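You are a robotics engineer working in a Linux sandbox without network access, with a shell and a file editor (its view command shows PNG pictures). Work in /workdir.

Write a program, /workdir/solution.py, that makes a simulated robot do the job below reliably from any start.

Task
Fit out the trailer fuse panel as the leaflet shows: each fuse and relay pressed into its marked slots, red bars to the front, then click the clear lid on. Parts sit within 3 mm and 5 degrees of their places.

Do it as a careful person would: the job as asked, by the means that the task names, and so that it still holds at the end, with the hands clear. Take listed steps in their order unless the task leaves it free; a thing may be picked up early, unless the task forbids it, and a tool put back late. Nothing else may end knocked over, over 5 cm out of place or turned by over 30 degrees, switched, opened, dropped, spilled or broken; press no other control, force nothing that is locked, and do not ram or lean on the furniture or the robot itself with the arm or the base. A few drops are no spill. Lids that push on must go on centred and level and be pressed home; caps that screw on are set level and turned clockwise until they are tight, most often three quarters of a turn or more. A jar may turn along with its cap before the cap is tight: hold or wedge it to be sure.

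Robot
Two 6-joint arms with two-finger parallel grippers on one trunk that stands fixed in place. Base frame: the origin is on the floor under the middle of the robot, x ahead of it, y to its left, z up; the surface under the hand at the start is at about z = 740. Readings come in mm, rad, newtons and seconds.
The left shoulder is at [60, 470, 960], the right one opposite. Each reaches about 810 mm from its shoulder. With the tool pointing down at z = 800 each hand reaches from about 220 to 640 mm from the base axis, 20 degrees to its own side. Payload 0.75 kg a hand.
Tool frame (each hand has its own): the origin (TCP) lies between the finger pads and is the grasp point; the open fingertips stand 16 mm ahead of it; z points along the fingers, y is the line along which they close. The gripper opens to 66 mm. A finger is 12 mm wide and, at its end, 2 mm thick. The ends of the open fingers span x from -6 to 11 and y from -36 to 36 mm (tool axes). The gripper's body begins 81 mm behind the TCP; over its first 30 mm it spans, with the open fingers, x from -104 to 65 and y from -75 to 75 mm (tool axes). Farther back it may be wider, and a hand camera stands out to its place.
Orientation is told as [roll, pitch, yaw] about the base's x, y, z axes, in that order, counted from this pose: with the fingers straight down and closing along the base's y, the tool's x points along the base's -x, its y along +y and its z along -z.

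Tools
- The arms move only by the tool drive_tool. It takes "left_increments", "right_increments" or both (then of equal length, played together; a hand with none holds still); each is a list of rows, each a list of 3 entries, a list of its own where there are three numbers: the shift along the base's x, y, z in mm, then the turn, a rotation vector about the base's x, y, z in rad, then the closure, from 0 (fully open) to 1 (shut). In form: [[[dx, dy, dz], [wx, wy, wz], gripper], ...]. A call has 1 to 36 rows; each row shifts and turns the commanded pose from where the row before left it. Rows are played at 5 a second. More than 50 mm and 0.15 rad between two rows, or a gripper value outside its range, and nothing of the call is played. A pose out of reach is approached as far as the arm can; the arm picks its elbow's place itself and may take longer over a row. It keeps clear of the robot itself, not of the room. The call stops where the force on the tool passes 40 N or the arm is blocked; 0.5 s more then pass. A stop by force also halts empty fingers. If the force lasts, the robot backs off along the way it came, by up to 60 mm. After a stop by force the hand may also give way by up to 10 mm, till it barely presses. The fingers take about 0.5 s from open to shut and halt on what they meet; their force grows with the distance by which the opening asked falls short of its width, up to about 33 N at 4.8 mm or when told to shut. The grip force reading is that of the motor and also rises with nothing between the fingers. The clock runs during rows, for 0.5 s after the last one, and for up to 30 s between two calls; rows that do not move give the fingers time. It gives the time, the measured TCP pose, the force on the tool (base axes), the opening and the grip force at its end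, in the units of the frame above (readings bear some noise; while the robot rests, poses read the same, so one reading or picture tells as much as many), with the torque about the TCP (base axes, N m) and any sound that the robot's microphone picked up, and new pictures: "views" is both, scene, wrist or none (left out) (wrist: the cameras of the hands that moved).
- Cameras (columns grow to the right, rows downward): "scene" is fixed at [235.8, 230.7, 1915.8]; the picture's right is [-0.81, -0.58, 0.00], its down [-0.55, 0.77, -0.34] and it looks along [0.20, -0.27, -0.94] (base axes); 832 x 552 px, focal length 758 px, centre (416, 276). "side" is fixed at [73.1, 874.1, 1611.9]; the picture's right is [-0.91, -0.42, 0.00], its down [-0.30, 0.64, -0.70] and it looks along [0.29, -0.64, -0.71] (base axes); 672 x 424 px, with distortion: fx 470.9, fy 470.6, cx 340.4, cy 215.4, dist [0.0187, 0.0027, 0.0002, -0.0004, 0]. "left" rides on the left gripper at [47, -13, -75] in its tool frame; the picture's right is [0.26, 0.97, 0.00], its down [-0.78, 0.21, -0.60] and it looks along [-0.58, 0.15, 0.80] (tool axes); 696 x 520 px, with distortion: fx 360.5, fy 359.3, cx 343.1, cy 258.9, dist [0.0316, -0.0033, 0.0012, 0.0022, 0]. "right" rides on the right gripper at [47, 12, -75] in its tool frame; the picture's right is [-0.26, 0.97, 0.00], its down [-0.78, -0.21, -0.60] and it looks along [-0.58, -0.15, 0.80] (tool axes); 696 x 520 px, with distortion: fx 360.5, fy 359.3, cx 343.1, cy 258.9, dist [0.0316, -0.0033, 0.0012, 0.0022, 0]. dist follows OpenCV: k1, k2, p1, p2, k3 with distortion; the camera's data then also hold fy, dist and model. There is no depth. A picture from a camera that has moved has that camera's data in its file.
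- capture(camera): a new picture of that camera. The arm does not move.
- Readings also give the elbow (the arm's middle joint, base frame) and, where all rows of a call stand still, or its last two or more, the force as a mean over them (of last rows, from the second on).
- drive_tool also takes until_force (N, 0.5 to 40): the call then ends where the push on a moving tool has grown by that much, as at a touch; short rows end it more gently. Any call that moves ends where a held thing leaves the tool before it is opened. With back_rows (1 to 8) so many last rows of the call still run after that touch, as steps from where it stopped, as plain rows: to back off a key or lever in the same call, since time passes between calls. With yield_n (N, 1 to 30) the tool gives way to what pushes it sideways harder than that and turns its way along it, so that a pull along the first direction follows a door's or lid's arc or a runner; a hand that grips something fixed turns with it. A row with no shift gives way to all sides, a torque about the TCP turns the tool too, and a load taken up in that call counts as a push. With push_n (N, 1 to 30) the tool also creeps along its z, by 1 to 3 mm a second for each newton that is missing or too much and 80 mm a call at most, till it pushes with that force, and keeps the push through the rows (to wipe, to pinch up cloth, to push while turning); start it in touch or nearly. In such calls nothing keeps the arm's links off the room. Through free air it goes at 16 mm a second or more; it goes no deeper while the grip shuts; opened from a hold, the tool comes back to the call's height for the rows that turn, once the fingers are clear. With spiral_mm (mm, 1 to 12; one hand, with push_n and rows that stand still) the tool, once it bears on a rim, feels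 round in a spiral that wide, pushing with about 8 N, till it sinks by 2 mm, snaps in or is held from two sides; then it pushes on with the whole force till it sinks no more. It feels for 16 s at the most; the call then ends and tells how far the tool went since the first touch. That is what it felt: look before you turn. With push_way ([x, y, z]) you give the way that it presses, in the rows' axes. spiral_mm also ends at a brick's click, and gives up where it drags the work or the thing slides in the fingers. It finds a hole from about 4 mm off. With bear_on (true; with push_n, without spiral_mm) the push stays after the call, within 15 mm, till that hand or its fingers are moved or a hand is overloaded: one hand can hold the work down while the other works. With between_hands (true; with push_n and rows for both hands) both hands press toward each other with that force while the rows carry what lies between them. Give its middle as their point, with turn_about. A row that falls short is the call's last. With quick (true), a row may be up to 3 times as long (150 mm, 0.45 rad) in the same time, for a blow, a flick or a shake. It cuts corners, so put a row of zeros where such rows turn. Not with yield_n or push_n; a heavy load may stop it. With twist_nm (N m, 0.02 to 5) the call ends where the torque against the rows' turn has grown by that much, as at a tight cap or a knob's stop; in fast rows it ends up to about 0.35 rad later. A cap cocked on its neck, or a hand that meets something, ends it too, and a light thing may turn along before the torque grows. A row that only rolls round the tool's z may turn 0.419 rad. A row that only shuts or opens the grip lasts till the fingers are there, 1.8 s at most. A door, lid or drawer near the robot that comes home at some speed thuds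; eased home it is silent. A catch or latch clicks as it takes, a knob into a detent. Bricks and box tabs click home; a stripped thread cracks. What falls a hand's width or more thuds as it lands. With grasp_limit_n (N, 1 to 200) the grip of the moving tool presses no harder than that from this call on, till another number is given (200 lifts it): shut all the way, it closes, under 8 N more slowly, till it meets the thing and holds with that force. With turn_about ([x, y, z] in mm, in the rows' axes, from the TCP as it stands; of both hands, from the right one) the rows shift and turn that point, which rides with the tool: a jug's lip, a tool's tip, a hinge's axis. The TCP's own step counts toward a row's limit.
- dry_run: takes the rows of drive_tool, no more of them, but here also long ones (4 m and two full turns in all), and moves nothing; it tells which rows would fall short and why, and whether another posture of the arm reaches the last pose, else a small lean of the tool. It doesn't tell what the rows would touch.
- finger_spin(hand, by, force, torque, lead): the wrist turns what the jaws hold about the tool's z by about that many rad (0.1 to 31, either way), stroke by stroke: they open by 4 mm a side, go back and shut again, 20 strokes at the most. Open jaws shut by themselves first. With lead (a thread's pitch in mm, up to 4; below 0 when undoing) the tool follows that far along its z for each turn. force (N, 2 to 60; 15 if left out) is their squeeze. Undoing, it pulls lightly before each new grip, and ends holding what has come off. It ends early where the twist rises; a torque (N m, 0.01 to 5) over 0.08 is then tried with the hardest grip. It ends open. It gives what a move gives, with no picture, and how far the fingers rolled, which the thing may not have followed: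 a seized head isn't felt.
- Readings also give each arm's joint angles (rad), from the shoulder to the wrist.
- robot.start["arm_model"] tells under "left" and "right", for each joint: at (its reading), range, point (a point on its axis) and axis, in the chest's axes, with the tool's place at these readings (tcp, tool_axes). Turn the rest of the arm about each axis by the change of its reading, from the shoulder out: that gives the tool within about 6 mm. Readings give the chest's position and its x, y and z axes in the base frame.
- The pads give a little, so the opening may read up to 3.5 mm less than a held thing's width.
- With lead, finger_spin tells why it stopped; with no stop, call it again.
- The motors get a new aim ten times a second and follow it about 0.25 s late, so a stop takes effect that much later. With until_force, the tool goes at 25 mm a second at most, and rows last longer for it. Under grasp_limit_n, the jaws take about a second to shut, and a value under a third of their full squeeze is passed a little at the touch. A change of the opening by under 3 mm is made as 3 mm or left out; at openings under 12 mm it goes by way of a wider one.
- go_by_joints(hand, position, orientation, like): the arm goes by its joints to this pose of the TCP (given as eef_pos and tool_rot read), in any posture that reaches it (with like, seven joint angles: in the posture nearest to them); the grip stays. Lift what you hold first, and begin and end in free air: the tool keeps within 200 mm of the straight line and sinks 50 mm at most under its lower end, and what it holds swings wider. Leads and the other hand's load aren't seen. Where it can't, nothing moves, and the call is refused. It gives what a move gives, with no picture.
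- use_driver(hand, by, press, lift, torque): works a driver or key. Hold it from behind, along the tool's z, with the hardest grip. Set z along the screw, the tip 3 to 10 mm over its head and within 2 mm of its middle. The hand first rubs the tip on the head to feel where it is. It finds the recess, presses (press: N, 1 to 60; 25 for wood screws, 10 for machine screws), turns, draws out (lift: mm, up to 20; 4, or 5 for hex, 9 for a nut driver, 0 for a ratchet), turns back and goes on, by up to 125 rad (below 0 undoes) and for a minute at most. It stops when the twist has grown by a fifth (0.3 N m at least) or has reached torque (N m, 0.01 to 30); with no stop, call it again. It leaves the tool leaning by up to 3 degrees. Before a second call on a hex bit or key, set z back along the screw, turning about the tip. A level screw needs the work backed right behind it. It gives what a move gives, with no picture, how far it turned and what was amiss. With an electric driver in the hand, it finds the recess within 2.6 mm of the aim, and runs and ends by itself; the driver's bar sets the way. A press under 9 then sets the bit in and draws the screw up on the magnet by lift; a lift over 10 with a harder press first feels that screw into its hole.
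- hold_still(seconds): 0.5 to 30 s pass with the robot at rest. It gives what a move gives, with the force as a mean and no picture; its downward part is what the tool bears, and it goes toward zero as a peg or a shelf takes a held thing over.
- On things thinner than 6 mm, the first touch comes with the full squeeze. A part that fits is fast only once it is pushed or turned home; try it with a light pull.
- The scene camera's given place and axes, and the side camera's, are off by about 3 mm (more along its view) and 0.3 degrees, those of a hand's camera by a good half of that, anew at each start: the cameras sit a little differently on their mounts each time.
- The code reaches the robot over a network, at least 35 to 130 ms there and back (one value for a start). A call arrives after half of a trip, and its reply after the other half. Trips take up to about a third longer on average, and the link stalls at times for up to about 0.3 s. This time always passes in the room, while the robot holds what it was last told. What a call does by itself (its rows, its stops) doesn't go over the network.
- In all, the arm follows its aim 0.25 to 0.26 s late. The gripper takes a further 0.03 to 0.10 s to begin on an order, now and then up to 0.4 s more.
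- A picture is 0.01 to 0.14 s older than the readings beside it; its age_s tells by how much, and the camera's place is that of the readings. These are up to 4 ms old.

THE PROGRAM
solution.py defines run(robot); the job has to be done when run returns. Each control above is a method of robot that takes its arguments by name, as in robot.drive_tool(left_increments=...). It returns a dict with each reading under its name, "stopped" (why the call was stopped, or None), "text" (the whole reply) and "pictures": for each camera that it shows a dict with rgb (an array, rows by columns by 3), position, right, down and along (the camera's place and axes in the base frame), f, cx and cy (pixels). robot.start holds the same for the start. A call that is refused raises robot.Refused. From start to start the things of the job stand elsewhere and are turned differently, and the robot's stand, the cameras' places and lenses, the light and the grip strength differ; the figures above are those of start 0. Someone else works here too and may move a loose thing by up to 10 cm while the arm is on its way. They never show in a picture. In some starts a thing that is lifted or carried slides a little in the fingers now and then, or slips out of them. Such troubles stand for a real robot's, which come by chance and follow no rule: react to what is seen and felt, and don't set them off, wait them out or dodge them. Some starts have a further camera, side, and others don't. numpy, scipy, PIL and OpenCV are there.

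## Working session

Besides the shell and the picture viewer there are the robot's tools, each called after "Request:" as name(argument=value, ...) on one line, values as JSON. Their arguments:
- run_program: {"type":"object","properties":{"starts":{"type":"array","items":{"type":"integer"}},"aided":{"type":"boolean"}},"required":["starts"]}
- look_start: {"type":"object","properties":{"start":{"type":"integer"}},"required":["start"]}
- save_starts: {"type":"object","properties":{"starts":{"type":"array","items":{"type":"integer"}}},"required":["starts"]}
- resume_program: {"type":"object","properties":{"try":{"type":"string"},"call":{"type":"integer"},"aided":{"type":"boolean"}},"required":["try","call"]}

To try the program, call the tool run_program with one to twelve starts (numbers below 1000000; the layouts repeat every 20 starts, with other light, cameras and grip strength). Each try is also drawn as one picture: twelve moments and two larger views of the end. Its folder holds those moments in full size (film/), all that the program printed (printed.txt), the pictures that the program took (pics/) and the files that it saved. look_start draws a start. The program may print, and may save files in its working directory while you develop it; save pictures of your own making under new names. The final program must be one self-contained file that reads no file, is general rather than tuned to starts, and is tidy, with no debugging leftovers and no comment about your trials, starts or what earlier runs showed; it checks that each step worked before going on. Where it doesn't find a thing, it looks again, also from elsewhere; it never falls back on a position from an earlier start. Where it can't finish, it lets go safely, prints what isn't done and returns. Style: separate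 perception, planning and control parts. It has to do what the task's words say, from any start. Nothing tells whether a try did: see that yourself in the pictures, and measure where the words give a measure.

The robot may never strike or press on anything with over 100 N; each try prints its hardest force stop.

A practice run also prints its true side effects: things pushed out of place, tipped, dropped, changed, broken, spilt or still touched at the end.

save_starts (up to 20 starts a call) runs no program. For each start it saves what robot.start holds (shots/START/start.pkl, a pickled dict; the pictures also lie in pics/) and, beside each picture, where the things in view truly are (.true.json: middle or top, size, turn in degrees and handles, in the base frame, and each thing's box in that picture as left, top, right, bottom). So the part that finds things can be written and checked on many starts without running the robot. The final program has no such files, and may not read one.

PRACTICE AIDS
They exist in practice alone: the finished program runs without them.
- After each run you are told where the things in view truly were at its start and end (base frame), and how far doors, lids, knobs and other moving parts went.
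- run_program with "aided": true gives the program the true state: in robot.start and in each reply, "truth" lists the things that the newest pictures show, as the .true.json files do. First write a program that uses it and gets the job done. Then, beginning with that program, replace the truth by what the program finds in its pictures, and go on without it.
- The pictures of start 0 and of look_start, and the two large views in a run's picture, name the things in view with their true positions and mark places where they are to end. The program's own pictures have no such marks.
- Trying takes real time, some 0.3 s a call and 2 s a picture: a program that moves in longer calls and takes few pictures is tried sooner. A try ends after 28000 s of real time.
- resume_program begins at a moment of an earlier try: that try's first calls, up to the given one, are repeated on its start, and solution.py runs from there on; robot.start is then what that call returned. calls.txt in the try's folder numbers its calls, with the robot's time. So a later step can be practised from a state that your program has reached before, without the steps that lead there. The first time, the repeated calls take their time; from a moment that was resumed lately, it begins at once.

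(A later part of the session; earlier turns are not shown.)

```bash
cd /workdir && cat src/c_vision.py src/d_calibration.py
```

```text
# ======================================================================================================================
# Perception: matching shapes to pictures
# ======================================================================================================================
class View:
    """A picture, its camera's pose, and the pixels that the hand does not cover."""

    def __init__(self, picture, pose=None):
        self.rgb = np.asarray(picture["rgb"]).astype(np.float32)
        self.focal = np.array([picture["f"], picture.get("fy", picture["f"])], float)
        self.centre = np.array([picture["cx"], picture["cy"]], float)
        self.lens = np.array(picture.get("dist", np.zeros(5)), float)
        if pose is None:
            axes = np.array([picture["right"], picture["down"], picture["along"]], float).T
            pose = frame(Rotation.from_matrix(axes).as_matrix(), picture["position"])
        self.pose = pose
        self.size = np.array(self.rgb.shape[1::-1])
        self.free = np.ones(self.rgb.shape[:2], np.uint8)
        self.riders = []
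        smooth = cv2.GaussianBlur(self.rgb, (0, 0), 0.6)
        self.slopes = [cv2.Scharr(smooth, cv2.CV_32F, 1 - k, k, scale=1 / 32) for k in (0, 1)]
        self.grain = 2 + 4 * np.median(np.abs(self.slopes[0][::4, ::4]))

    @cached_property
    def edge_maps(self):
        """For each of twelve directions, how clearly an edge that runs that way passes near each pixel."""
        xx, xy, yy = ((self.slopes[i] * self.slopes[j]).sum(axis=2) for i, j in ((0, 0), (0, 1), (1, 1)))
        maps = []
        for angle in np.arange(12) * np.pi / 12:
            power = (xx * np.sin(angle) ** 2 - xy * np.sin(2 * angle) + yy * np.cos(angle) ** 2).clip(0)
            clarity = (power / (xx + yy + 1e-6)) ** 8 * power / (power + self.grain ** 2)
            maps.append(cv2.GaussianBlur(cv2.dilate(clarity.astype(np.float32), np.ones((3, 3))), (0, 0), 1))
        maps = np.array(maps)
        maps -= maps.mean(axis=0)
        maps[:, (0, -1)], maps[:, :, (0, -1)] = 0, 0
        return maps

    def project(self, points):
        local = place(invert(self.pose), points)
        x, y = (local[..., k] / np.maximum(local[..., 2], 1.0) for k in (0, 1))
        k1, k2, p1, p2 = self.lens[:4]
        r2 = np.minimum(x * x + y * y, 4.0)
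        gain = 1 + r2 * (k1 + r2 * k2)
        return np.stack([x * gain + 2 * p1 * x * y + p2 * (r2 + 2 * x * x),
                         y * gain + 2 * p2 * x * y + p1 * (r2 + 2 * y * y)], axis=-1) * self.focal + self.centre

    def on_level(self, pixel, height):
        """Where a pixel's ray meets a level plane."""
        matrix = np.array([[self.focal[0], 0, self.centre[0]], [0, self.focal[1], self.centre[1]], [0, 0, 1]])
        ray = self.pose[:3, :3] @ np.r_[cv2.undistortPoints(np.array([[pixel]], float), matrix, self.lens)[0, 0], 1]
        return self.pose[:3, 3] + ray * (height - self.pose[2, 3]) / min(ray[2], -0.05)

    def scale_at(self, point):
        """Pixels per mm."""
        return self.focal[0] / max(place(invert(self.pose), point)[2], 30.0)

    def cover(self, solid, pose):
        """Takes note of a body that rides with the camera and hides what is behind it."""
        self.riders.append((solid, invert(self.pose) @ pose))
        outline = cv2.convexHull(self.project(place(pose, solid.corners)).clip(-9000, 9000).astype(np.int32))
        cv2.fillConvexPoly(self.free, outline, 0)

    def shows(self, points, others=()):
        """Whether points are in the picture and hidden neither by the hand nor by the other (shape, pose) pairs."""
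        pixels = self.project(points)
        shown = ((pixels > 3) & (pixels < self.size - 4)).all(axis=-1) & (place(invert(self.pose), points)[:, 2] > 20)
        bodies = [(solid, self.pose @ offset) for solid, offset in self.riders]
        for solid, pose in bodies + [(solid, pose) for shape, pose in others for solid in shape.solids]:
            back = invert(pose)
            shown[shown] = ~solid.hides(place(back, points[shown]), place(back, self.pose[:3, 3]))
        return shown


def sample(image, pixels):
    grid = pixels.reshape(len(pixels), -1, 2).astype(np.float32)
    return cv2.remap(image, grid, None, cv2.INTER_LINEAR, borderMode=cv2.BORDER_REPLICATE).reshape(*pixels.shape[:-1], -1)


def sketch(view, things, origin, size, zoom):
    """Paints (shape, pose) pairs, the first undermost, as the camera would see them. Gives RGB and coverage."""
    canvas = np.zeros((2 * size[1], 2 * size[0], 4), np.uint8)

    def paint(points, colour):
        pixels = ((view.project(points) - origin + 0.5) * 2 * zoom - 0.5).clip(-9000, 9000)
        cv2.fillConvexPoly(canvas, cv2.convexHull((pixels * 16).astype(np.int32)), (*map(float, colour), 255), shift=4)

    for shape, pose in things:
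        eye = place(invert(pose), view.pose[:3, 3])
        for solid in shape.solids:
            for plane, member in zip(solid.planes, solid.on_plane):
                if plane[:3] @ eye + plane[3] > 0:
                    paint(place(pose, solid.corners[member]), solid.colour * (0.72 + 0.28 * max(pose[2, :3] @ plane[:3], 0)))
            for loop, colour in solid.marks:
                if eye[2] > loop[0, 2]:
                    paint(place(pose, loop), colour)
    small = cv2.resize(canvas.astype(np.float32), tuple(size), interpolation=cv2.INTER_AREA)
    return small[..., :3], (small[..., 3] > 254).astype(np.float32)


def colour_features(rgb):
    red, green, blue = np.moveaxis(np.sqrt(rgb + 8) * 16, -1, 0)
    return np.dstack([red - green, (red + green) / 2 - blue, (red + green + blue) / 8]).astype(np.float32)


def correlate(image, free, template, mask):
    """Normalised correlation over the pixels that both masks allow, lessened where these are few."""
    def slide(a, b):
        return cv2.matchTemplate(a, b, cv2.TM_CCORR)

    image = (image - image.mean(axis=(0, 1))) * free[..., None]
    template = (template - template[mask > 0].mean(axis=0)) * mask[..., None]
    count = np.maximum(slide(free, mask), 1)
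    image_sum = np.dstack([slide(np.ascontiguousarray(image[..., k]), mask) for k in range(3)])
    template_sum = np.dstack([slide(free, np.ascontiguousarray(template[..., k])) for k in range(3)])
    product = slide(image, template) - (image_sum * template_sum).sum(axis=2) / count
    image_spread = slide((image ** 2).sum(axis=2), mask) - (image_sum ** 2).sum(axis=2) / count
    template_spread = slide(free, (template ** 2).sum(axis=2)) - (template_sum ** 2).sum(axis=2) / count
    floor = 20 * mask.sum()
    score = product / np.sqrt(np.maximum(image_spread, floor) * np.maximum(template_spread, floor))
    return score * np.minimum(count / (0.3 * mask.sum()), 1)


def search(view, things, poses, radius, detail):
    """Slides each pose over its level, up to radius, and gives the best (score, pose).

    things are (shape, offset from the pose); detail is the number of pixels per mm to match with.
    """
    start = poses[0][:3, 3]
    scale = view.scale_at(start)
    zoom = 1 / max(1, round(scale / detail))
    corners = np.vstack([place(offset, solid.corners) for shape, offset in things for solid in shape.solids])
    reach = int(np.ceil(radius * scale * zoom)) + 1
    cell = round(1 / zoom)
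    crop = view.size // cell
    image, free = (cv2.resize(a[:crop[1] * cell, :crop[0] * cell], tuple(crop), interpolation=cv2.INTER_AREA)
                   for a in (view.rgb, view.free.astype(np.float32)))
    pad = ((2 * reach,) * 2,) * 2
    image = np.pad(colour_features(image), (*pad, (0, 0)), mode="edge")
    free = np.pad((free > 0.99).astype(np.float32), pad)
    best = (0.0, poses[0])
    for pose in poses:
        pixels = view.project(place(pose, corners)) * zoom
        low = np.floor(pixels.min(axis=0)).clip(-reach, crop + reach).astype(int)
        high = np.ceil(pixels.max(axis=0)).clip(-reach, crop + reach).astype(int)
        if (high - low).min() < 5:
            continue
        template, mask = sketch(view, [(shape, pose @ offset) for shape, offset in things], low * cell, high - low, zoom)
        if mask.sum() < 20:
            continue
        window = np.s_[low[1] + reach:high[1] + 3 * reach, low[0] + reach:high[0] + 3 * reach]
        scores = correlate(image[window], free[window], colour_features(template), mask)
        _, score, _, peak = cv2.minMaxLoc(scores)
        if score > best[0]:
            pivot = view.on_level((low + high) / 2 * cell, pose[2, 3])
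            moved = view.on_level(((low + high) / 2 + peak - reach) * cell, pose[2, 3])
            best = (score, shift(*(moved - pivot)) @ pose)
    return best


@dataclass
class Match:
    pose: np.ndarray
    information: np.ndarray  # what the picture alone tells of the pose, as an inverse covariance
    share: float  # of the edge points in view that lie on an edge of the picture
    count: int
    merit: float  # how well it agrees with both the picture and the guess


def edge_evidence(view, shape, pose, reach, others):
    """Per edge point in view: how it moves across its edge with the pose, and offsets and strengths of edges near it."""
    points = place(pose, shape.points)
    seen = shape.visible(place(invert(pose), view.pose[:3, 3]))
    seen[seen] = view.shows(points[seen], others)
    if seen.sum() < 6:
        return None
    local, contrast = shape.points[seen], shape.contrast[seen]
    pixels = view.project(points[seen])
    along = unit(view.project(place(pose, local + 0.3 * shape.along[seen])) - pixels)
    across = along[:, ::-1] * (1, -1)
    steps = np.array([0.05] * 3 + [0.001] * 3)
    motion = np.stack([((view.project(place(pose @ from_vector(step), local)) - pixels) * across).sum(axis=1)
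                       for step in np.diag(steps)], axis=1) / steps

    offsets = np.arange(-reach - 0.5, reach + 0.51, 0.5)
    grid = (pixels[:, None, None] + offsets[None, :, None, None] * across[:, None, None]
            + np.array([-1.5, 0, 1.5])[None, None, :, None] * along[:, None, None])
    slope_x, slope_y = (sample(slope, grid).mean(axis=2) for slope in view.slopes)
    step = slope_x * across[:, None, :1] + slope_y * across[:, None, 1:]
    magnitude = np.linalg.norm(step, axis=2) + 1e-6
    straightness = magnitude ** 2 / ((slope_x ** 2 + slope_y ** 2).sum(axis=2) + 1e-6)
    expected = np.einsum("nsc,nc->ns", step, contrast).clip(0)
    strength = np.where(contrast.any(axis=1)[:, None], expected, magnitude)
    before, middle, after = strength[:, :-2], strength[:, 1:-1], strength[:, 2:]
    purity = (straightness * (strength / magnitude) ** 2)[:, 1:-1]
    weight = ((middle >= before) & (middle > after)) * purity * middle ** 2 / (middle ** 2 + view.grain ** 2)
    position = offsets[1:-1] + 0.25 * (before - after) / np.minimum(before - 2 * middle + after, -1e-6)
    strongest = np.argsort(-weight, axis=1)[:, :2 + int(reach // 3)]
    weight = np.take_along_axis(weight, strongest, axis=1)
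    return motion, np.take_along_axis(position, strongest, axis=1).clip(-99, 99), weight, pixels


def align(view, shape, guess, spread, reach=8, others=(), start=None):
    """Fits a pose to the picture's edges; spread is the guess's covariance, in the shape's own axes."""
    prior = np.linalg.inv(spread if np.ndim(spread) == 2 else np.diag(np.square(spread)))
    pose = guess if start is None else start
    random = np.random.default_rng(0)
    for reach, starts in ((reach, 80), (min(reach, 4), 30), (2, 1)):
        evidence = edge_evidence(view, shape, pose, reach, others)
        if evidence is None:
            return Match(guess, np.zeros((6, 6)), 0.0, 0, -np.inf)
        motion, position, weight, _ = evidence
        departure = to_vector(invert(guess) @ pose)
        scatter = np.linalg.inv(prior + motion.T @ motion / len(motion) / (0.35 * reach) ** 2)
        steps = random.standard_normal((starts, 6)) @ np.linalg.cholesky(scatter).T
        steps[0] = 0
        trust = 4 / np.sqrt(len(motion))
        for width in np.geomspace(max(0.3 * reach, 0.7), 0.6, 10):
            gaps = position - (steps @ motion.T)[..., None]
            fits = weight * np.exp(-0.5 * (gaps / width) ** 2)
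            gap = np.take_along_axis(gaps, fits.argmax(axis=2)[..., None], axis=2)[..., 0]
            fit = fits.max(axis=2)
            pull = fit * trust / width ** 2
            information = (pull[:, None, :] * motion.T) @ motion + prior
            gradient = (pull * gap) @ motion - (departure + steps) @ prior
            steps = steps + np.linalg.solve(information, gradient[..., None])[..., 0]
        total = departure + steps
        merits = fit.sum(axis=1) * trust - 0.5 * ((total @ prior) * total).sum(axis=1)
        best = merits.argmax()
        pose = pose @ from_vector(steps[best])
    good = (np.abs(gap[best]) < 0.9) & (fit[best] > 0.12)
    return Match(pose, information[best] - prior, float(good.mean()), int(good.sum()), merits[best])


def scan(view, shape, guess, steps, others=()):
    """Scores poses by the edges under the shape's. They are the guess shifted and turned by steps, in its own axes."""
    seen = shape.visible(place(invert(guess), view.pose[:3, 3]))
    seen[seen] = view.shows(place(guess, shape.points[seen]), others)
    chosen = np.flatnonzero(seen)[::1 + seen.sum() // 120]
    rotations = guess[:3, :3] @ Rotation.from_rotvec(steps[:, 3:]).as_matrix()
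    pixels, ahead = (view.project(points[chosen] @ rotations.transpose(0, 2, 1) + place(guess, steps[:, None, :3]))
                     for points in (shape.points, shape.points + shape.along))
    direction = np.round(np.arctan2(*(ahead - pixels).T[::-1]).T * 12 / np.pi).astype(int) % 12
    column, row = np.round(pixels).clip(0, view.size - 1).astype(int).transpose(2, 0, 1)
    return view.edge_maps[direction, row, column].sum(axis=1) / max(len(chosen), 1)


def find(view, shape, guess, spread, others=(), axes=np.eye(3)):
    """The best match round a guess whose errors along and about the given axes have this spread.

    A picture tells little of how far off a thin thing is, so that is taken mostly from the guess.
    """
    axes = np.kron(np.eye(2), axes)
    covariance = axes.T @ np.diag(np.square(spread)) @ axes
    ray = np.r_[unit(place(invert(guess), view.pose[:3, 3]) - shape.points.mean(axis=0)), 0, 0, 0]
    wider = covariance + np.outer(ray, ray) * (22 / np.ptp(shape.points, axis=0).min()) ** 2
    steps = np.random.default_rng(0).uniform(-2.4, 2.4, (6000, 6)) * spread @ axes
    scores = scan(view, shape, guess, steps, others)
    metric = np.repeat([1, np.linalg.norm(shape.points, axis=1).mean()], 3) * view.scale_at(guess[:3, 3])
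    matches = [align(view, shape, guess, wider, 8, others)]
    for _ in range(4):
        step = steps[scores.argmax()]
        scores[np.linalg.norm((steps - step) * metric, axis=1) < 12] = -1
        matches.append(align(view, shape, guess, wider, 6, others, guess @ from_vector(step)))
    if DEBUG: print('    fit', [(round(m.share, 2), m.count, round(m.merit, 1)) for m in matches])  # dbg
    match = max(matches, key=lambda match: match.merit)
    match.pose = guess @ from_vector(covariance @ np.linalg.solve(wider, to_vector(invert(guess) @ match.pose)))
    return match


# ======================================================================================================================
# Perception: where the hands and the panel truly are
# ======================================================================================================================
class Calibration:
    """A Kalman filter for the panel's place and, per hand, the errors of its joint readings and of its camera's mount."""

    PANEL_ERRORS = [5, 5, 1.5, 0.03]
    HAND_ERRORS = [0.015, 0.007, 0.007, 0.05, 0.02, 0.035] + [1.2, 1.2, 2.0, 0.004, 0.004, 0.004]
    UNEXPLAINED = np.diag(np.square([0.2, 0.2, 0.2, 0.0015, 0.0015, 0.0015]))
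    BLOCKS = {"left": slice(4, 16), "right": slice(16, 28)}

    def __init__(self, start):
        self.first_panel = None
        self.given_mounts = {side: invert(read_pose(start, side)) @ View(start["pictures"][side]).pose for side in SIDES}
        self.state = np.zeros(28)
        self.covariance = np.diag(np.square(self.PANEL_ERRORS + 2 * self.HAND_ERRORS))

    @property
    def pose(self):
        """The panel's."""
        return shift(*self.state[:3]) @ self.first_panel @ turn(Z, self.state[3])

    def mount(self, side):
        return self.given_mounts[side] @ from_vector(self.state[self.BLOCKS[side]][6:])

    def tool(self, side, joints):
        return forward(SHOULDERS[side], joints + self.state[self.BLOCKS[side]][:6])[0]

    def joints_for(self, side, pose):
        """The joint readings at which the tool truly has this pose."""
        return inverse(SHOULDERS[side], pose) - self.state[self.BLOCKS[side]][:6]

    def panel_from_camera(self, side, joints):
        """The panel's pose in a camera's frame, and how that changes with the state."""
        state, poses = self.state, []
        for step in np.vstack([np.zeros(28), 1e-5 * np.eye(28)]):
            self.state = state + step
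            poses.append(invert(self.tool(side, joints) @ self.mount(side)) @ self.pose)
        self.state = state
        return poses[0], np.array([to_vector(invert(poses[0]) @ pose) for pose in poses[1:]]).T / 1e-5

    def observe(self, side, joints, view, others=()):
        """Matches the panel in a hand's view, and learns from it if the match is good."""
        panel = self.pose
        _, slope = self.panel_from_camera(side, joints)
        spread = slope @ self.covariance @ slope.T + self.UNEXPLAINED
        doubt = np.sqrt(np.diag(spread)[:2].sum())
        start = panel
        if doubt > 2.5:
            yaws = np.arange(-6, 7, 3) * DEG
            _, start = search(view, [(PANEL, np.eye(4))], [panel @ turn(Z, yaw) for yaw in yaws], 8 + 2.5 * doubt, 0.7)
        reach = int(np.clip(4 + 3 * doubt * view.scale_at(panel[:3, 3]), 5, 14))
        match = align(view, PANEL, panel, spread, reach, others, start)
        if match.count < 25 or match.share < 0.6:
            return None
        seen, before = invert(view.pose) @ match.pose, self.state
        for _ in range(3):
            expected, slope = self.panel_from_camera(side, joints)
            spread = slope @ self.covariance @ slope.T + self.UNEXPLAINED
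            gain = self.covariance @ slope.T @ np.linalg.inv(spread)
            self.state = before + gain @ (to_vector(invert(expected) @ seen) + slope @ (self.state - before))
        remaining = np.linalg.inv(np.linalg.inv(spread) + match.information)
        self.covariance = self.covariance - gain @ (spread - remaining) @ gain.T
        view.pose = self.pose @ invert(seen)
        return match
```

```bash
cd /workdir && cat src/f_scene.py src/h_arm.py
```

```text
# ======================================================================================================================
# Perception: what stands where
# ======================================================================================================================
class Trouble(Exception):
    """A step did not work."""


def yawed(pose, degrees):
    return [pose @ turn(Z, angle * DEG) for angle in degrees]


def hunt(view, things, poses, radius, count=1):
    """Searches widely, then closely. Gives the best few (score, pose) that lie apart, the best first."""
    reach = np.arange(-(radius // 170), radius // 170 + 1) * 170
    rough = [search(view, things, [shift(dx, dy) @ pose for pose in poses], min(radius, 125), 0.22)
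             for dx in reach for dy in reach if np.hypot(dx, dy) < radius + 60]
    found = []
    for _, pose in sorted(rough, key=lambda entry: -entry[0])[:2 + 3 * count]:
        for near, turns in ((20, range(-9, 10, 3)), (5, (-2, -1, 0, 1, 2))):
            score, pose = search(view, things, yawed(pose, turns), near, 0.5)
        found.append((score, pose))
    apart = []
    for score, pose in sorted(found, key=lambda entry: -entry[0]):
        if all(length((pose - other)[:2, 3]) > 55 for _, other in apart):
            apart.append((score, pose))
    return apart[:count]


def on_table(shape, width, depth):
    return [(ground(width, depth, TABLE), np.eye(4)), (shape, np.eye(4))]


def find_panel(view):
    facing_robot = shift(450, 0, TABLE_HEIGHT + PANEL_HEIGHT) @ turn(Z, -90 * DEG)
    things = [(ground(230, 160, TABLE), shift(0, 8, -PANEL_HEIGHT)), (PANEL, np.eye(4))]
    score, pose = hunt(view, things, yawed(facing_robot, range(-45, 46, 15)), 340)[0]
    if score < 0.5:
        raise Trouble("the panel is not in view")
    return pose


def find_leaflet(view, panel):
    """Its pose; if it isn't seen, it is taken to stand close behind the panel."""
    behind = panel @ shift(0, 130, -PANEL_HEIGHT)
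    things = [(ground(490, 100, TABLE), shift(y=20)), (SHEET, SHEET_POSE)]
    score, pose = hunt(view, things, yawed(behind, range(-30, 31, 6)), 160)[0]
    return pose if score > 0.35 else behind


def find_lid(view, lid, panel):
    """Its pose on the table, or None."""
    things = on_table(lid.shape, 184, 112)
    top = [(ground(150, 80, SMOKE), shift(z=40.7)), (Shape(lid.shape.solids[2:]), np.eye(4))]

    def merit(score, pose):
        return score + search(view, top, [pose], 5, 0.5)[0] + align(view, lid.shape, pose, [3, 3, 1, 0.002, 0.002, 0.02], 3).share

    if lid.offset is not None:
        score, pose = search(view, things, yawed(lid.pose, (-2, 0, 2)), 8, 0.5)
        if merit(score, pose) > 1.55:
            return pose
    choices = hunt(view, things, yawed(panel @ shift(z=-PANEL_HEIGHT), range(-90, 90, 15)), 340, 6)
    best, pose = max(((merit(*choice), choice[1]) for choice in choices), key=lambda choice: choice[0])
    return pose if best > 1.5 else None


def colour_at(view, pose, points):
    return np.log(np.median(sample(view.rgb, view.project(place(pose, points))[None])[0], axis=0) + 10)


def sort_out(view, block, parts):
    """Tells which of the parts stands in which pocket of a block. Gives how badly that fits, and their poses in its frame."""
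    kind, top = parts[0].kind, parts[0].hull[0].corners.max(axis=0)
    wood = colour_at(view, block, [(x, y, BLOCK_HEIGHT) for x in (-23, 23) for y in range(-80, 81, 10)])
    face = np.array([(x, y, 1) for x in np.linspace(-0.8, 0.8, 9) for y in (-0.4, 0, 0.4)]) * top
    costs, poses = np.zeros((len(parts), len(parts))), {}
    for (i, part), (j, y) in itertools.product(enumerate(parts), enumerate(kind.pockets)):
        pocket = block @ shift(0, y, BLOCK_HEIGHT)
        turns = range(0, 360, 90) if kind is RELAY else (0,)
        score, pose = search(view, [(ground(50, 42, WOOD), np.eye(4)), (part.shape, np.eye(4))], yawed(pocket, turns), 3, 1)
        error = colour_at(view, pose, face) - wood - np.log((part.shape.solids[-1].colour + 10) / (np.array(WOOD) + 10))
        costs[i, j] = length(error - 0.5 * error.mean()) + 1 - score
        poses[i, j] = shift(0, y, BLOCK_HEIGHT) @ frame((invert(block) @ pose)[:3, :3])
    chosen = list(zip(*linear_sum_assignment(costs)))
    return np.mean([costs[pair] for pair in chosen]), [poses[pair] for pair in chosen]


def find_block(view, panel, parts):
    """The pose of the block that holds all these parts, and their poses in its frame."""
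    colour = np.mean([part.shape.solids[-1].colour for part in parts], axis=0)
    stand_in = Shape([Solid(parts[0].hull[0].corners, colour)], 50)
    things = on_table(BLOCK, 96, 226) + [(stand_in, shift(0, y, BLOCK_HEIGHT)) for y in parts[0].kind.pockets]
    choices = []
    for score, pose in hunt(view, things, yawed(panel @ shift(z=-PANEL_HEIGHT), range(-90, 90, 12)), 400, 3):
        misfit, pockets = sort_out(view, pose, parts)
        choices.append((score - 0.5 * misfit, pose, pockets))
    merit, pose, pockets = max(choices, key=lambda choice: choice[0])
    if merit < 0:
        raise Trouble(f"the block with {parts[0].name} is not in view")
    return pose, pockets


def follow_block(view, block, parts):
    """The pose of a block that may have been moved, with these parts still in it."""
    things = on_table(BLOCK, 96, 226) + [(part.shape, part.offset) for part in parts]
    score, pose = search(view, things, yawed(block.pose, (-4, -2, 0, 2, 4)), 12, 0.5)
    other_score, other_pose = hunt(view, things, yawed(block.pose, range(-84, 85, 12)), 125)[0]
    print('   follow', block.name, round(score, 2), round(other_score, 2), to_vector(invert(block.pose) @ other_pose) * D6)  # dbg
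    return other_pose if other_score > score + 0.05 else pose


class Scene:
    """What the robot knows of the things on the table."""

    def __init__(self, calibration):
        self.calibration = calibration
        self.parts = make_parts()
        self.lid = self.parts[-1]
        self.panel = Thing("the panel", PANEL, PANEL_HULL, calibration, np.eye(4))
        self.leaflet = Thing("the leaflet", None, LEAFLET_HULL)
        self.overview = None
        self.blocks = {kind: Thing(f"the {name} block", BLOCK, BLOCK.solids) for kind, name in ((RELAY, "relay"), (FUSE, "fuse"))}

    def things(self, without=None):
        everything = [self.panel, self.leaflet, *self.blocks.values(), *self.parts]
        return [thing for thing in everything if thing.offset is not None and thing is not without]

    def screens(self, without=None):
        """The (shape, pose) pairs that may hide something from a hand's camera."""
        return [(thing.shape, thing.pose) for thing in self.things(without) if thing is not self.leaflet]

    def survey(self, picture):
        """Brings the loose things' places up to date from the scene camera's picture."""
        view = View(picture)
        if self.calibration.first_panel is None:
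            self.calibration.first_panel = find_panel(view)
        panel = self.panel.pose
        view.pose = panel @ invert(self.calibration.first_panel) @ view.pose
        self.overview = view
        self.leaflet.offset = find_leaflet(view, panel)
        for kind, block in self.blocks.items():
            if block.offset is None:
                parts = [part for part in self.parts if part.kind is kind]
                block.offset, pockets = find_block(view, panel, parts)
                for part, pocket in zip(parts, pockets):
                    part.carrier, part.offset = block, pocket
            else:
                block.offset = follow_block(view, block, [part for part in self.parts if part.carrier is block])
        if self.lid.carrier is None:
            self.lid.offset = find_lid(view, self.lid, panel)

    def bare_spots(self, radius):
        """Places near the panel round which the scene camera sees nothing but table."""
        steps = np.arange(-350, 351, 5)
        grid = np.dstack([*np.meshgrid(*(steps + centre for centre in self.panel.pose[:2, 3])), np.full((len(steps),) * 2, TABLE_HEIGHT)])
        pixels = self.overview.project(grid)
        tones = np.log(sample(cv2.blur(self.overview.rgb, (3, 3)), pixels) + 10)
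        beside_panel = tones[np.abs(steps) > 110][:, np.abs(steps) < 60]
        change = tones - np.median(beside_panel, axis=(0, 1))
        brightness = change.mean(axis=2)
        bare = (np.linalg.norm(change - brightness[..., None], axis=2) < 0.09) & (brightness > -0.45)
        bare &= ((pixels > 0) & (pixels < self.overview.size)).all(axis=2)
        room = 5 * cv2.distanceTransform(bare.astype(np.uint8), cv2.DIST_L2, 5)
        self.dbg_room = room  # dbg
        return grid[::2, ::2, :2][room[::2, ::2] > radius]

    def see_panel(self, arm, view):
        before = self.panel.pose  # dbg
        match = self.calibration.observe(arm.side, arm.joints, view, self.screens(self.panel))
        print('   panel', match and (round(match.share, 2), match.count, to_vector(invert(before) @ match.pose) * D6))  # dbg
        snap(view, [(PANEL, self.panel.pose)], 'panel')  # dbg
        return match is not None

    def locate(self, view, part, doubt):
        """Measures where a resting part is in a hand's view; doubt is how far off its known place may well be."""
        guess, size = part.pose, length(part.hull[0].corners[0, :2])
        spread = [doubt, doubt, 0.8 if part.carrier is not None else 1.5, 0.008, 0.008, 0.015 + 0.1 * doubt / size]
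        match = find(view, part.shape, guess, spread, [screen for screen in self.screens(part) if doubt < 3 or screen[0] is BLOCK])
        print('   locate', round(match.share, 2), match.count, to_vector(invert(guess) @ match.pose) * D6)  # dbg
        snap(view, [(part.shape, match.pose)], 'locate', guess)  # dbg
        if match.share < part.kind.plainness:
            raise Trouble(f"{part.name} is not where it was")
        if part.carrier in self.blocks.values():
            part.carrier.offset = shift(*(match.pose - guess)[:2, 3]) @ part.carrier.pose
        part.rest_on(part.carrier, match.pose)

    def measure_hold(self, view, part, as_taken):
        """Measures how a part sits in the hand, given its pose in the camera's frame when it was taken. Gives how far it has sunk.

        It can slide and turn only in the plane of the pads, and mostly slides up or down.
        """
        guess = view.pose @ as_taken
        across = unit(np.cross(part.carrier.pose[:3, 1], Z))
        axes = np.array([across, np.cross(Z, across), Z]) @ guess[:3, :3]
        for sideways, pitch in ((0.8, 0.02), (4, 0.1)):
            match = find(view, part.shape, guess, [sideways, 0.4, 6, 0.007, pitch, 0.007], self.screens(part), axes)
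            print('   hold', round(match.share, 2), match.count, to_vector(invert(guess) @ match.pose) * D6)  # dbg
            snap(view, [(part.shape, match.pose)], 'hold', guess)  # dbg
            if match.share >= part.kind.plainness:
                part.rest_on(part.carrier, match.pose)
                return guess[2, 3] - match.pose[2, 3]
        raise Trouble(f"{part.name} has moved in the fingers")


# ======================================================================================================================
# Control: one arm
# ======================================================================================================================
class Arm:
    """Keeps track of the commanded pose (the aim), which the soft joints follow only roughly."""

    STIFFNESS = np.array([250, 258, 250, 80, 83, 30]) * 1000.0  # of the joints, in N mm per rad
    STOPS = np.array([[-3.04, -1.8, 0.3, -3.04, 0.05, -3.04], [3.04, 1.217, 3.09, 3.04, 2.19, 3.04]])

    def __init__(self, robot, side, calibration):
        self.robot, self.side, self.calibration = robot, side, calibration
        self.shoulder = SHOULDERS[side]
        self.read(robot.start)
        self.aim = read_pose(robot.start, side)
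        self.closure = 0.0
        self.clicked = False

    def read(self, reply):
        self.reply = reply
        self.joints = read_joints(reply, self.side)
        self.opening = reply[self.side + "_width"]
        self.force = np.array(reply.get(self.side + "_mean force", reply[self.side + "_ft_force"]), float)

    @property
    def pose(self):
        return self.calibration.tool(self.side, self.joints)

    def play(self, aims, views="none"):
        """Drives through aims, one a row."""
        for first in range(0, len(aims), 36):
            rows = []
            for aim in aims[first:first + 36]:
                aim = forward(self.shoulder, np.clip(inverse(self.shoulder, aim), *self.STOPS))[0]
                step = difference(aim, self.aim)
                rows.append([step[:3].tolist(), step[3:].tolist(), self.closure])
                self.aim = aim
            self.read(self.robot.drive_tool(**{self.side + "_increments": rows}, views=views))
            heard = " ".join(line for line in self.reply["text"].splitlines() if line.startswith("heard"))
            self.clicked |= "snap" in heard or "click" in heard
            if self.reply["stopped"] or "out of reach" in self.reply["text"]:
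                self.aim = read_pose(self.reply, self.side)
                raise Trouble(f"the {self.side} arm was stopped: {self.reply['stopped'] or 'out of reach'}")

    def follow(self, aims, pace=25.0, rest=0):
        """Goes straight from aim to aim, at pace mm a row at most."""
        rows = [self.aim]
        for aim in aims:
            start, step = rows[-1], difference(aim, rows[-1])
            count = int(max(length(step[:3]) / pace, length(step[3:]) / 0.12)) + 1
            rows += [advance(start, step * k / count) for k in range(1, count + 1)]
        self.play(rows[1:] + rows[-1:] * rest)

    def aim_for(self, pose):
        return forward(self.shoulder, self.calibration.joints_for(self.side, pose))[0]

    def travel(self, pose, obstacles):
        self.follow(route(self.side, self.aim, self.aim_for(pose), obstacles), 35)

    def rise(self, height):
        self.follow([raised(self.aim, height)], 10)

    def stroke(self, aim):
        """Rises and comes down on an aim, always alike, so that the joints' friction leaves the tool off it always alike."""
        top = raised(aim, STROKE_HEIGHT)
        sideways = np.array([-np.sin(self.joints[0]), np.cos(self.joints[0]), 0])
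        self.follow([raised(self.aim, max(top[2, 3] - self.aim[2, 3], 0)), shift(*10 * sideways) @ top, top]
                    + [raised(aim, STROKE_HEIGHT * share) for share in (0.6, 0.3, 0.1, 0)], rest=1)

    def pressing(self, aim, force, point):
        """The aim at which a tool that bears on something at a point pushes straight down harder by force."""
        wrench = -force * np.r_[Z, np.cross(point - self.pose[:3, 3], Z)]
        yielding = wrench @ forward(self.shoulder, self.joints)[1] / self.STIFFNESS
        return forward(self.shoulder, inverse(self.shoulder, aim) + yielding)[0]

    def grip(self, opening):
        self.closure = float(np.clip(1 - opening / 66, 0, 1))
        self.play([self.aim] * 4)

    def holds(self, width):
        return self.closure == 1 and -3.5 < self.opening - width < 1.5

    def look(self):
        self.play([self.aim], views="wrist")
        view = View(self.reply["pictures"][self.side], self.pose @ self.calibration.mount(self.side))
        for finger in finger_poses(self.opening + (3.6 if self.closure == 1 else 1)):
            view.cover(FINGER, self.pose @ finger)
        return view
```

```bash
cd /workdir && cat src/g_planning.py; ls runs | tail -30; ls runs/031_start17; tail -60 runs/031_start17/trace.txt
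```

```text
# ======================================================================================================================
# Planning
# ======================================================================================================================
JOINT_RANGE = np.array([[-2.9, -1.7, 0.5, -2.8, 0.25, -2.88], [2.9, 1.15, 2.95, 2.8, 2.1, 2.88]])
JOINT_COMFORT = np.array([0.3, 0.16, 0.3, 1.9, 0.55, 0.3])  # margins within which a posture counts as strained
LEANS = (-40, -30, -20, -10, 0, 10, 20, 30, 35, 40, 45, 50, 55, 60)
WRIST_REACH, TRAVEL_LEVEL, STROKE_HEIGHT = 595.0, 900.0, 40.0
REST_POSES = {"left": hand_pose((250, 520, 1010), 0), "right": hand_pose((250, -520, 1010), 0)}


def strain(side, pose):
    """How near the joints are to their limits; infinite for a pose that the arm can't work in."""
    joints = inverse(SHOULDERS[side], pose)
    margins = np.minimum(joints - JOINT_RANGE[0], JOINT_RANGE[1] - joints)
    return np.inf if margins.min() < 0 else float(np.sum(np.maximum(1 - margins / JOINT_COMFORT, 0) ** 2))


def within_reach(side, pose):
    wrist = pose[:3, 3] - HAND_LENGTH * pose[:3, 2] - SHOULDERS[side]
    return shift(*wrist * min(WRIST_REACH / length(wrist) - 1, 0)) @ pose


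class Obstacles:
    """The table and the hulls of things, for telling how far a hand keeps from them."""

    def __init__(self, scene, without=None, seated=()):
        poses = {thing: scene.panel.pose @ thing.seat if thing in seated else thing.pose for thing in scene.things(without)}
        bodies = [(solid, pose) for thing, pose in poses.items() for solid in thing.hull]
        self.points = np.vstack([place(pose, solid.outline) for solid, pose in bodies])
        self.planes = np.array([solid.planes @ invert(pose) for solid, pose in bodies])

    def distance(self, points):
        return (self.planes[..., :3] @ points.T + self.planes[..., 3:]).max(axis=1).min()

    def gap(self, bodies):
        """The least distance from (solid, pose) pairs."""
        corners = np.vstack([place(pose, solid.corners) for solid, pose in bodies])
        near = self.points[((self.points > corners.min(axis=0) - 60) & (self.points < corners.max(axis=0) + 60)).all(axis=1)]
        return min(corners[:, 2].min() - TABLE_HEIGHT, self.distance(corners),
                   *(solid.distance(place(invert(pose), near)).min(initial=60) for solid, pose in bodies))

    def body_gap(self, side, tool):
        return self.gap([(solid, tool) for solid in HAND_BODIES[side]])

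    def finger_gap(self, tool, opening):
        return self.gap([(FINGER, tool @ finger) for finger in finger_poses(opening)])

    def opening(self, tool, width):
        """How far to open round something so as to keep as clear of it as of its neighbours."""
        def room(play):
            return min(play, self.finger_gap(tool, width + 2 * play) + 1.5)

        return width + 2 * max((2.5, 4, 6, 9), key=lambda play: room(play) + 0.01 * play)


def route(side, start, goal, obstacles):
    """Poses that lead up, across and down to a goal, clear of the obstacles. The wrist's joints turn evenly."""
    shoulder = SHOULDERS[side]
    for level in max(TRAVEL_LEVEL, min(start[2, 3], goal[2, 3])) + np.arange(0, 201, 50):
        ends = [within_reach(side, raised(pose, max(level - pose[2, 3], 0))) for pose in (start, goal)]
        postures = np.linspace(*(inverse(shoulder, pose) for pose in ends), 9)
        across = [within_reach(side, frame(forward(shoulder, joints)[0][:3, :3], position))
                  for joints, position in zip(postures, np.linspace(*(pose[:3, 3] for pose in ends), 9))]
        if obstacles is None or min(obstacles.body_gap(side, pose) for pose in across) > 20:
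            break
    return across + [goal]


def viewpoints(side, panel, obstacles, count):
    """Poses from which a hand's camera sees the panel, in postures as unlike one another as can be."""
    poses = []
    for yaw, lean in itertools.product(range(-120, 121, 20), (5, 20, 35, 50)):
        for distance in (90, 130, 170, 210, 250):
            target = place(panel, (-40 if side == "left" else 40, 0, 0))
            pose = hand_pose(target, yaw * DEG, lean * DEG) @ shift(0.2 * distance, 0, -distance)
            if strain(side, pose) < 0.8 and obstacles.body_gap(side, pose) > 40 and obstacles.finger_gap(pose, 66) > 50:
                poses.append((distance, pose))
                break
    wrists = np.array([inverse(SHOULDERS[side], pose)[3:] * (1.5, 1.5, 1) for _, pose in poses])
    remoteness = np.array([distance / 120 for distance, _ in poses])
    chosen = [int(np.argmin(remoteness + np.linalg.norm(wrists - wrists.mean(axis=0), axis=1)))]
    while len(chosen) < count:
        novelty = np.linalg.norm(wrists[:, None] - wrists[chosen], axis=2).min(axis=1)
        chosen.append(int(np.argmax(np.minimum(novelty, 1.3) / remoteness)))
    return [poses[index][1] for index in sorted(chosen, key=lambda index: wrists[index, 2])]


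@dataclass(eq=False)
class Grasp:
    side: str
    tool: np.ndarray  # in the part's frame
    width: float
    cost: float = 0.0


@dataclass(eq=False)
class Place:
    """Where a part can be put: its seat, or a stopover at which to take hold of it anew."""
    carrier: Thing
    offset: np.ndarray
    slotted: bool = False
    final: bool = False
    onward: float = np.inf  # cost of the rest of the way to the seat

    pose = Thing.pose


class Planner:
    """Finds the cheapest way to bring one part to its seat. The parts in seated are taken to be in theirs by then."""

    STOPOVER_COST = 3.0

    def __init__(self, scene, part, seated=()):
        self.scene, self.part, self.seated = scene, part, seated
        self.obstacles = Obstacles(scene, part, seated)
        self.grasps = [Grasp(side, hand_pose((0, 0, part.kind.hold + higher), yaw * DEG, lean * DEG) @ shift(-3, 0, -8), width,
                             ((lean - 20) / 35) ** 2 + 0.15 * higher)
                       for side in SIDES for yaw, width in part.kind.widths.items() for lean in LEANS
                       for higher in ((0,) if part.kind is LID else (0, 4))]
        self.seats = [Place(scene.panel, part.seat @ turn(Z, yaw * DEG), True, True, yaw / 120) for yaw in part.kind.ways_round]
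        self.here = Place(part.carrier, part.offset)
        self.costs = {}

    def cost(self, grasp, where):
        """Of holding the part at a place."""
        if (grasp, where) not in self.costs:
            tool = where.pose @ grasp.tool
            cost = strain(grasp.side, tool)
            if cost < np.inf:
                cost = max(cost, strain(grasp.side, raised(tool, 55)))
                margins = np.array([self.obstacles.body_gap(grasp.side, tool) - 7, self.obstacles.finger_gap(tool, grasp.width + 5)])
                cost += np.inf if margins.min() < 0 else 2 * np.sum(np.maximum(1 - margins / (20, 4), 0) ** 2)
            self.costs[grasp, where] = cost
        return self.costs[grasp, where]

    def best_place(self, grasp, places):
        choices = [(self.cost(grasp, where) + where.onward, where) for where in places if where.onward < np.inf]
        return min(choices, key=lambda choice: choice[0])

    def best_grasp(self, start, places):
        best = (np.inf, None)
        for grasp in self.grasps:
            cost = grasp.cost + self.cost(grasp, start)
            if cost < best[0]:
                best = min(best, (cost + self.best_place(grasp, places)[0], grasp), key=lambda choice: choice[0])
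        return best

    @cached_property
    def stopovers(self):
        """A fuse stands loosely in another's slots, a relay on its blades, and the lid on the table."""
        scene, part = self.scene, self.part
        if part.kind is FUSE:
            spare = [other for other in scene.parts
                     if other.kind is FUSE and not (other is part or other.carrier is scene.panel or other in self.seated)]
            places = [Place(scene.panel, pose, True) for other in spare for pose in yawed(other.seat, FUSE.ways_round)]
        else:
            spots = [(None, spot) for spot in self.free_spots()]
            if part.kind is RELAY:
                spots += [(scene.panel, shift(*spot)) for spot in BARE_PANEL_SPOTS]
            places = [Place(carrier, pose) for carrier, spot in spots for pose in yawed(raised(spot, part.kind.blades), range(0, 360, 30))]
        for goals in (self.seats, self.seats + places):
            for where in places:
                where.onward = self.STOPOVER_COST + self.best_grasp(where, goals)[0]
        return places

    def free_spots(self):
        """Spots of bare table with room for the part, as near as can be to both shoulders."""
        room = length(self.part.hull[0].corners[0, :2]) + 20
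        spots = [spot for spot in self.scene.bare_spots(room) if self.obstacles.distance(np.r_[spot, TABLE_HEIGHT + 1][None]) > room]
        chosen = []
        for spot in sorted(spots, key=lambda spot: max(length(spot - shoulder[:2]) for shoulder in SHOULDERS.values())):
            if len(chosen) < 5 and all(length(spot - other) > 70 for other in chosen):
                chosen.append(spot)
        return [shift(*spot, TABLE_HEIGHT) for spot in chosen]

    def choose_grasp(self):
        """The grasp to begin with, or None if there is no way."""
        cost, grasp = self.best_grasp(self.here, self.seats)
        if cost > self.STOPOVER_COST + 1:
            cost, grasp = self.best_grasp(self.here, self.seats + self.stopovers)
        return grasp

    def choose_place(self, grasp):
        """Where to put the part that is held so, or None if nowhere will do."""
        cost, where = self.best_place(grasp, self.seats)
        if cost > self.STOPOVER_COST + 1:
            cost, where = self.best_place(grasp, self.seats + self.stopovers)
        return where if cost < np.inf else None


def next_part(scene, parts):
    """Which of the parts of one step to fit next: the first of the first order that leaves a way for each of them."""
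    @cache
    def has_way(part, seated):
        return Planner(scene, part, seated).choose_grasp() is not None

    for order in itertools.permutations(parts):
        if all(has_way(part, frozenset(order[:index])) for index, part in enumerate(order)):
            return order[0]
    return next((part for part in parts if has_way(part, frozenset())), parts[0])


024_start19
025_start3
026_start7
027_start1
027_start3
027_start6
027_start7
028_start0
028_start10
028_start11
028_start2
028_start3
028_start4
028_start5
028_start6
028_start8
028_start9
029_start2
030_start2
031_start0
031_start12
031_start13
031_start14
031_start15
031_start16
031_start17
031_start18
031_start19
031_start2
031_start5
calls.txt
film
film.png
log.pkl
pics
printed.txt
solution.py
state202.pkl
trace.txt
v005_panel.jpg
v007_panel.jpg
v009_panel.jpg
v011_panel.jpg
v014_panel.jpg
v016_panel.jpg
v018_panel.jpg
v020_panel.jpg
v027_locate.jpg
v029_locate.jpg
v032_hold.jpg
v035_hold.jpg
v035_panel.jpg
v037_hold.jpg
v037_panel.jpg
v039_hold.jpg
v039_panel.jpg
v042_hold.jpg
v042_panel.jpg
v052_locate.jpg
v052_panel.jpg
v059_locate.jpg
v061_locate.jpg
v064_hold.jpg
v067_hold.jpg
v067_panel.jpg
v069_hold.jpg
v069_panel.jpg
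v072_hold.jpg
v072_panel.jpg
v082_locate.jpg
v082_panel.jpg
v089_locate.jpg
v092_locate.jpg
v095_hold.jpg
v098_hold.jpg
v098_panel.jpg
v100_hold.jpg
v100_panel.jpg
v102_hold.jpg
v102_panel.jpg
v113_locate.jpg
v113_panel.jpg
v120_locate.jpg
v123_locate.jpg
v126_hold.jpg
v129_hold.jpg
v129_panel.jpg
v131_hold.jpg
v131_panel.jpg
v134_hold.jpg
v134_panel.jpg
v136_hold.jpg
v136_panel.jpg
v142_locate.jpg
v142_panel.jpg
v149_locate.jpg
v151_locate.jpg
v157_hold.jpg
v160_hold.jpg
v160_panel.jpg
v162_hold.jpg
v162_panel.jpg
v164_hold.jpg
v164_panel.jpg
v172_locate.jpg
v172_panel.jpg
v179_locate.jpg
v183_locate.jpg
v186_hold.jpg
v189_hold.jpg
v189_panel.jpg
v191_hold.jpg
v191_panel.jpg
v193_hold.jpg
v193_panel.jpg
v195_hold.jpg
v195_panel.jpg
152    shut 7.0 [-1.5 -0.9  2.4]
153    pull 0 0.11041824826213542 [ 1.7  3.2 -2.3]
154    pull 4 1.4749958065036708 [ 2.2  2.1 -2.5]
155    pull 8 3.9290189746438955 [ 5.2  4.2 -1.9]
157    hold 0.63 91 [-0.2  0.2 -0.4  0.3 -0.2  0.2]
157    place True [ 57. -21.   0.   0.   0.   0.]
160    panel (0.95, 101, array([ 0. , -0.1,  0.1, -0. ,  0. ,  0.1]))
160    hold 0.62 87 [ 0.1 -0.   0.1 -0.2  0.2 -0.2]
160    hover [ 1.9  2.4 -4.4 -0.6 -1.8  0.1]
162    panel (0.96, 97, array([-0.1, -0.1,  0.1, -0. ,  0. ,  0. ]))
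162    hold 0.6 87 [ 0.1  0.   0.1 -0.   0.2 -0.1]
162    hover [ 0.3 -1.7  0.2 -0.1  0.  -0.5]
163    peck [-0.3  0.   2.6 -0.1  0.4  0. ] [0.9 1.2 2.1]
164    panel (0.98, 81, array([ 0.,  0., -0., -0.,  0.,  0.]))
164    hold 0.6 82 [ 0.1 -0.   0.  -0.2  0.1 -0. ]
165    push 1 0 [ 0.1 -0.2 -8.4 -0.2  0.3 -0.1] [-0.9 -0.2  6.2]
166    push 3 0 [ 0.1 -0.1 -5.7 -0.2  0.2 -0. ] [-0.4  0.2  6.3]
167    push 6 0 [-0.2 -0.  -4.2 -0.4  0.2  0. ] [ 0.2 -0.  11.8]
168    !! drive_tool None ['heard: snap']
168    push 10 0 [-0.1  0.5  0.2 -0.2  0.2  0.2] [ 0.9  1.2 12.5]
169    eased [-0.1  0.4  0.2 -0.3  0.2  0.1] [-0.3  0.5  3.2]
172    panel (0.98, 249, array([ 0. , -0.1,  0.1, -0. ,  0. ,  0. ]))
172    locate 0.7 135 [ 0.2  0.2 -0.1 -0.4  0.4  0. ]
172    left at [ 0.2 -0.2 -0.1  0.4  0.4  0. ]
174    follow the relay block 0.73 0.73 [ 0.  0.  0.  0.  0. -1.]
174    follow the fuse block 0.86 0.87 [0. 0. 0. 0. 0. 1.]
174   == the 40 A fuse left [ -2.1   0.   21.3   0.  -35.    0. ]
179    locate 0.86 140 [-2.4  1.5 -0.3 -0.2  0.2  0.1]
180    reach [ 3.8 -0.5  2.  -0.2 -0.   0.2] [-2.2  1.6  2.7]
181    reach [ 2.  -0.8  1.8 -0.3 -0.2  0.2] [-2.3  0.9  1.2]
183    locate 0.86 141 [ 0.2 -0.3 -0.2  0.2 -0.2 -0.1]
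183    reach [-0.8 -0.7  0.8 -0.  -0.2 -0.1] [-2.6  1.2  2. ]
184    shut 7.0 [-2.5  1.2  1.6]
186    hold 0.42 63 [ 0.3 -0.  -4.   0.2  0.2  0.1]
186    hold 0.81 101 [ 6.2 -0.9 -2.8  0.2  1.2  0.3]
186    place False [-57. -21.   0.   0.   0.   0.]
189    panel (0.91, 128, array([ 0.2,  0. ,  0.3, -0. ,  0. , -0. ]))
189    hold 0.45 65 [ 0.5 -0.5 -3.   0.1  0.2 -0. ]
189    hold 0.83 106 [ 6.2 -0.9 -3.1 -0.1  1.8  0.2]
189    hover [ 0.2 -1.9 -0.8 -0.6 -2.2  0.5]
191    panel (0.9, 103, array([-0.2, -0. , -0. ,  0. , -0. , -0. ]))
191    hold 0.48 71 [ 0.3 -0.1 -3.4  0.2  1.1 -0.1]
191    hold 0.75 96 [ 6.4 -0.8 -3.4 -0.2  2.5 -0.1]
191    hover [ 0.2 -0.4  1.9 -0.8 -0.3  0.4]
192    peck [ 0.6 -0.6  0.4 -0.1 -0.   0.1] [0.1 0.7 2. ]
193    panel (0.9, 84, array([-0.1, -0.2,  0. ,  0. , -0. , -0. ]))
193    hold 0.45 61 [ 0.2 -0.6 -3.1  0.   0.5  0. ]
193    hold 0.75 96 [ 6.  -0.7 -3.1  0.1  2.2  0.3]
194    peck [ 0.6 -0.9  2.4 -0.   0.2 -0.1] [-0.8  0.5  1.5]
195    panel (0.83, 76, array([ 0.1, -0.3,  0.3,  0. ,  0. ,  0. ]))
195    hold 0.51 72 [ 0.2 -0.2 -3.4  0.   1.3  0. ]
195    hold 0.8 94 [ 6.  -0.9 -2.6  0.1  1.   0.2]
196    push 1 0 [ -0.3   0.6 -10.2   1.7   0.3  -0.1] [-2.9  3.   5.3]
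197    push 2 0 [ -0.3   0.6 -10.2   1.7   0.3  -0. ] [-3.1  2.4  7.2]
198    push 3 0 [ -0.2   0.7 -10.2   1.5   0.5   0.1] [-4.1  3.   7.1]
199    push 4 0 [ -0.2   0.5 -10.2   1.5   0.5   0.1] [-0.4  0.9  8.5]
200    push 5 0 [ -0.3   0.6 -10.4   1.5   0.3   0.1] [-3.   3.3  9.9]
201    push 6 0 [ -0.2   0.5 -10.3   1.5   0.4   0.2] [-0.9  2.2 10.9]
202    eased [ -0.3   0.7 -10.    1.4   0.1  -0.1] [ 1.4 -0.6  4.2]
202    cpu 67 s
```

```bash
cd /workdir && cat runs/031_start17/printed.txt | tail -50; python3 - <<'E'
import cv2,numpy as np
ims=[cv2.imread(f'runs/031_start17/{n}.jpg') for n in ('v183_locate','v186_hold','v191_hold','v193_hold','v195_hold','v195_panel')]
ims=[cv2.resize(i,(480,480)) for i in ims]
cv2.imwrite('view/a.png',np.vstack([np.hstack(ims[:3]),np.hstack(ims[3:])]))
E
```

```text
Traceback (most recent call last):
  File "solution.py", line 1450, in fit_all
    self.move_one(parts)
    ~~~~~~~~~~~~~^^^^^^^
  File "solution.py", line 1423, in move_one
    self.handling.put()
    ~~~~~~~~~~~~~~~~~^^
  File "solution.py", line 1282, in put
    self.push_home(where)
    ~~~~~~~~~~~~~~^^^^^^^
  File "solution.py", line 1358, in push_home
    raise Trouble(f"{self.part.name} doesn't go in")
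<run_path>.Trouble: the 40 A fuse doesn't go in

During handling of the above exception, another exception occurred:

Traceback (most recent call last):
  File "solution.py", line 1507, in run
    try: _run(Rec(robot))
         ~~~~^^^^^^^^^^^^
  File "solution.py", line 1459, in run
    job.work()
    ~~~~~~~~^^
  File "solution.py", line 1444, in work
    self.fit_all()
    ~~~~~~~~~~~~^^
  File "solution.py", line 1452, in fit_all
    self.recover(trouble)
    ~~~~~~~~~~~~^^^^^^^^^
  File "solution.py", line 1532, in _rec
    dump(s,'state%03d.pkl'%CALL[0]); return _recover(s,t)
    ~~~~^^^^^^^^^^^^^^^^^^^^^^^^^^^
  File "solution.py", line 1522, in dump
    with gzip.open(name,'wb',1) as f: _P(f).dump(job)
                                      ~~~~~~~~~~^^^^^
_pickle.PicklingError: Can't pickle <class '<run_path>.Job'>: import of module '<run_path>' failed
```

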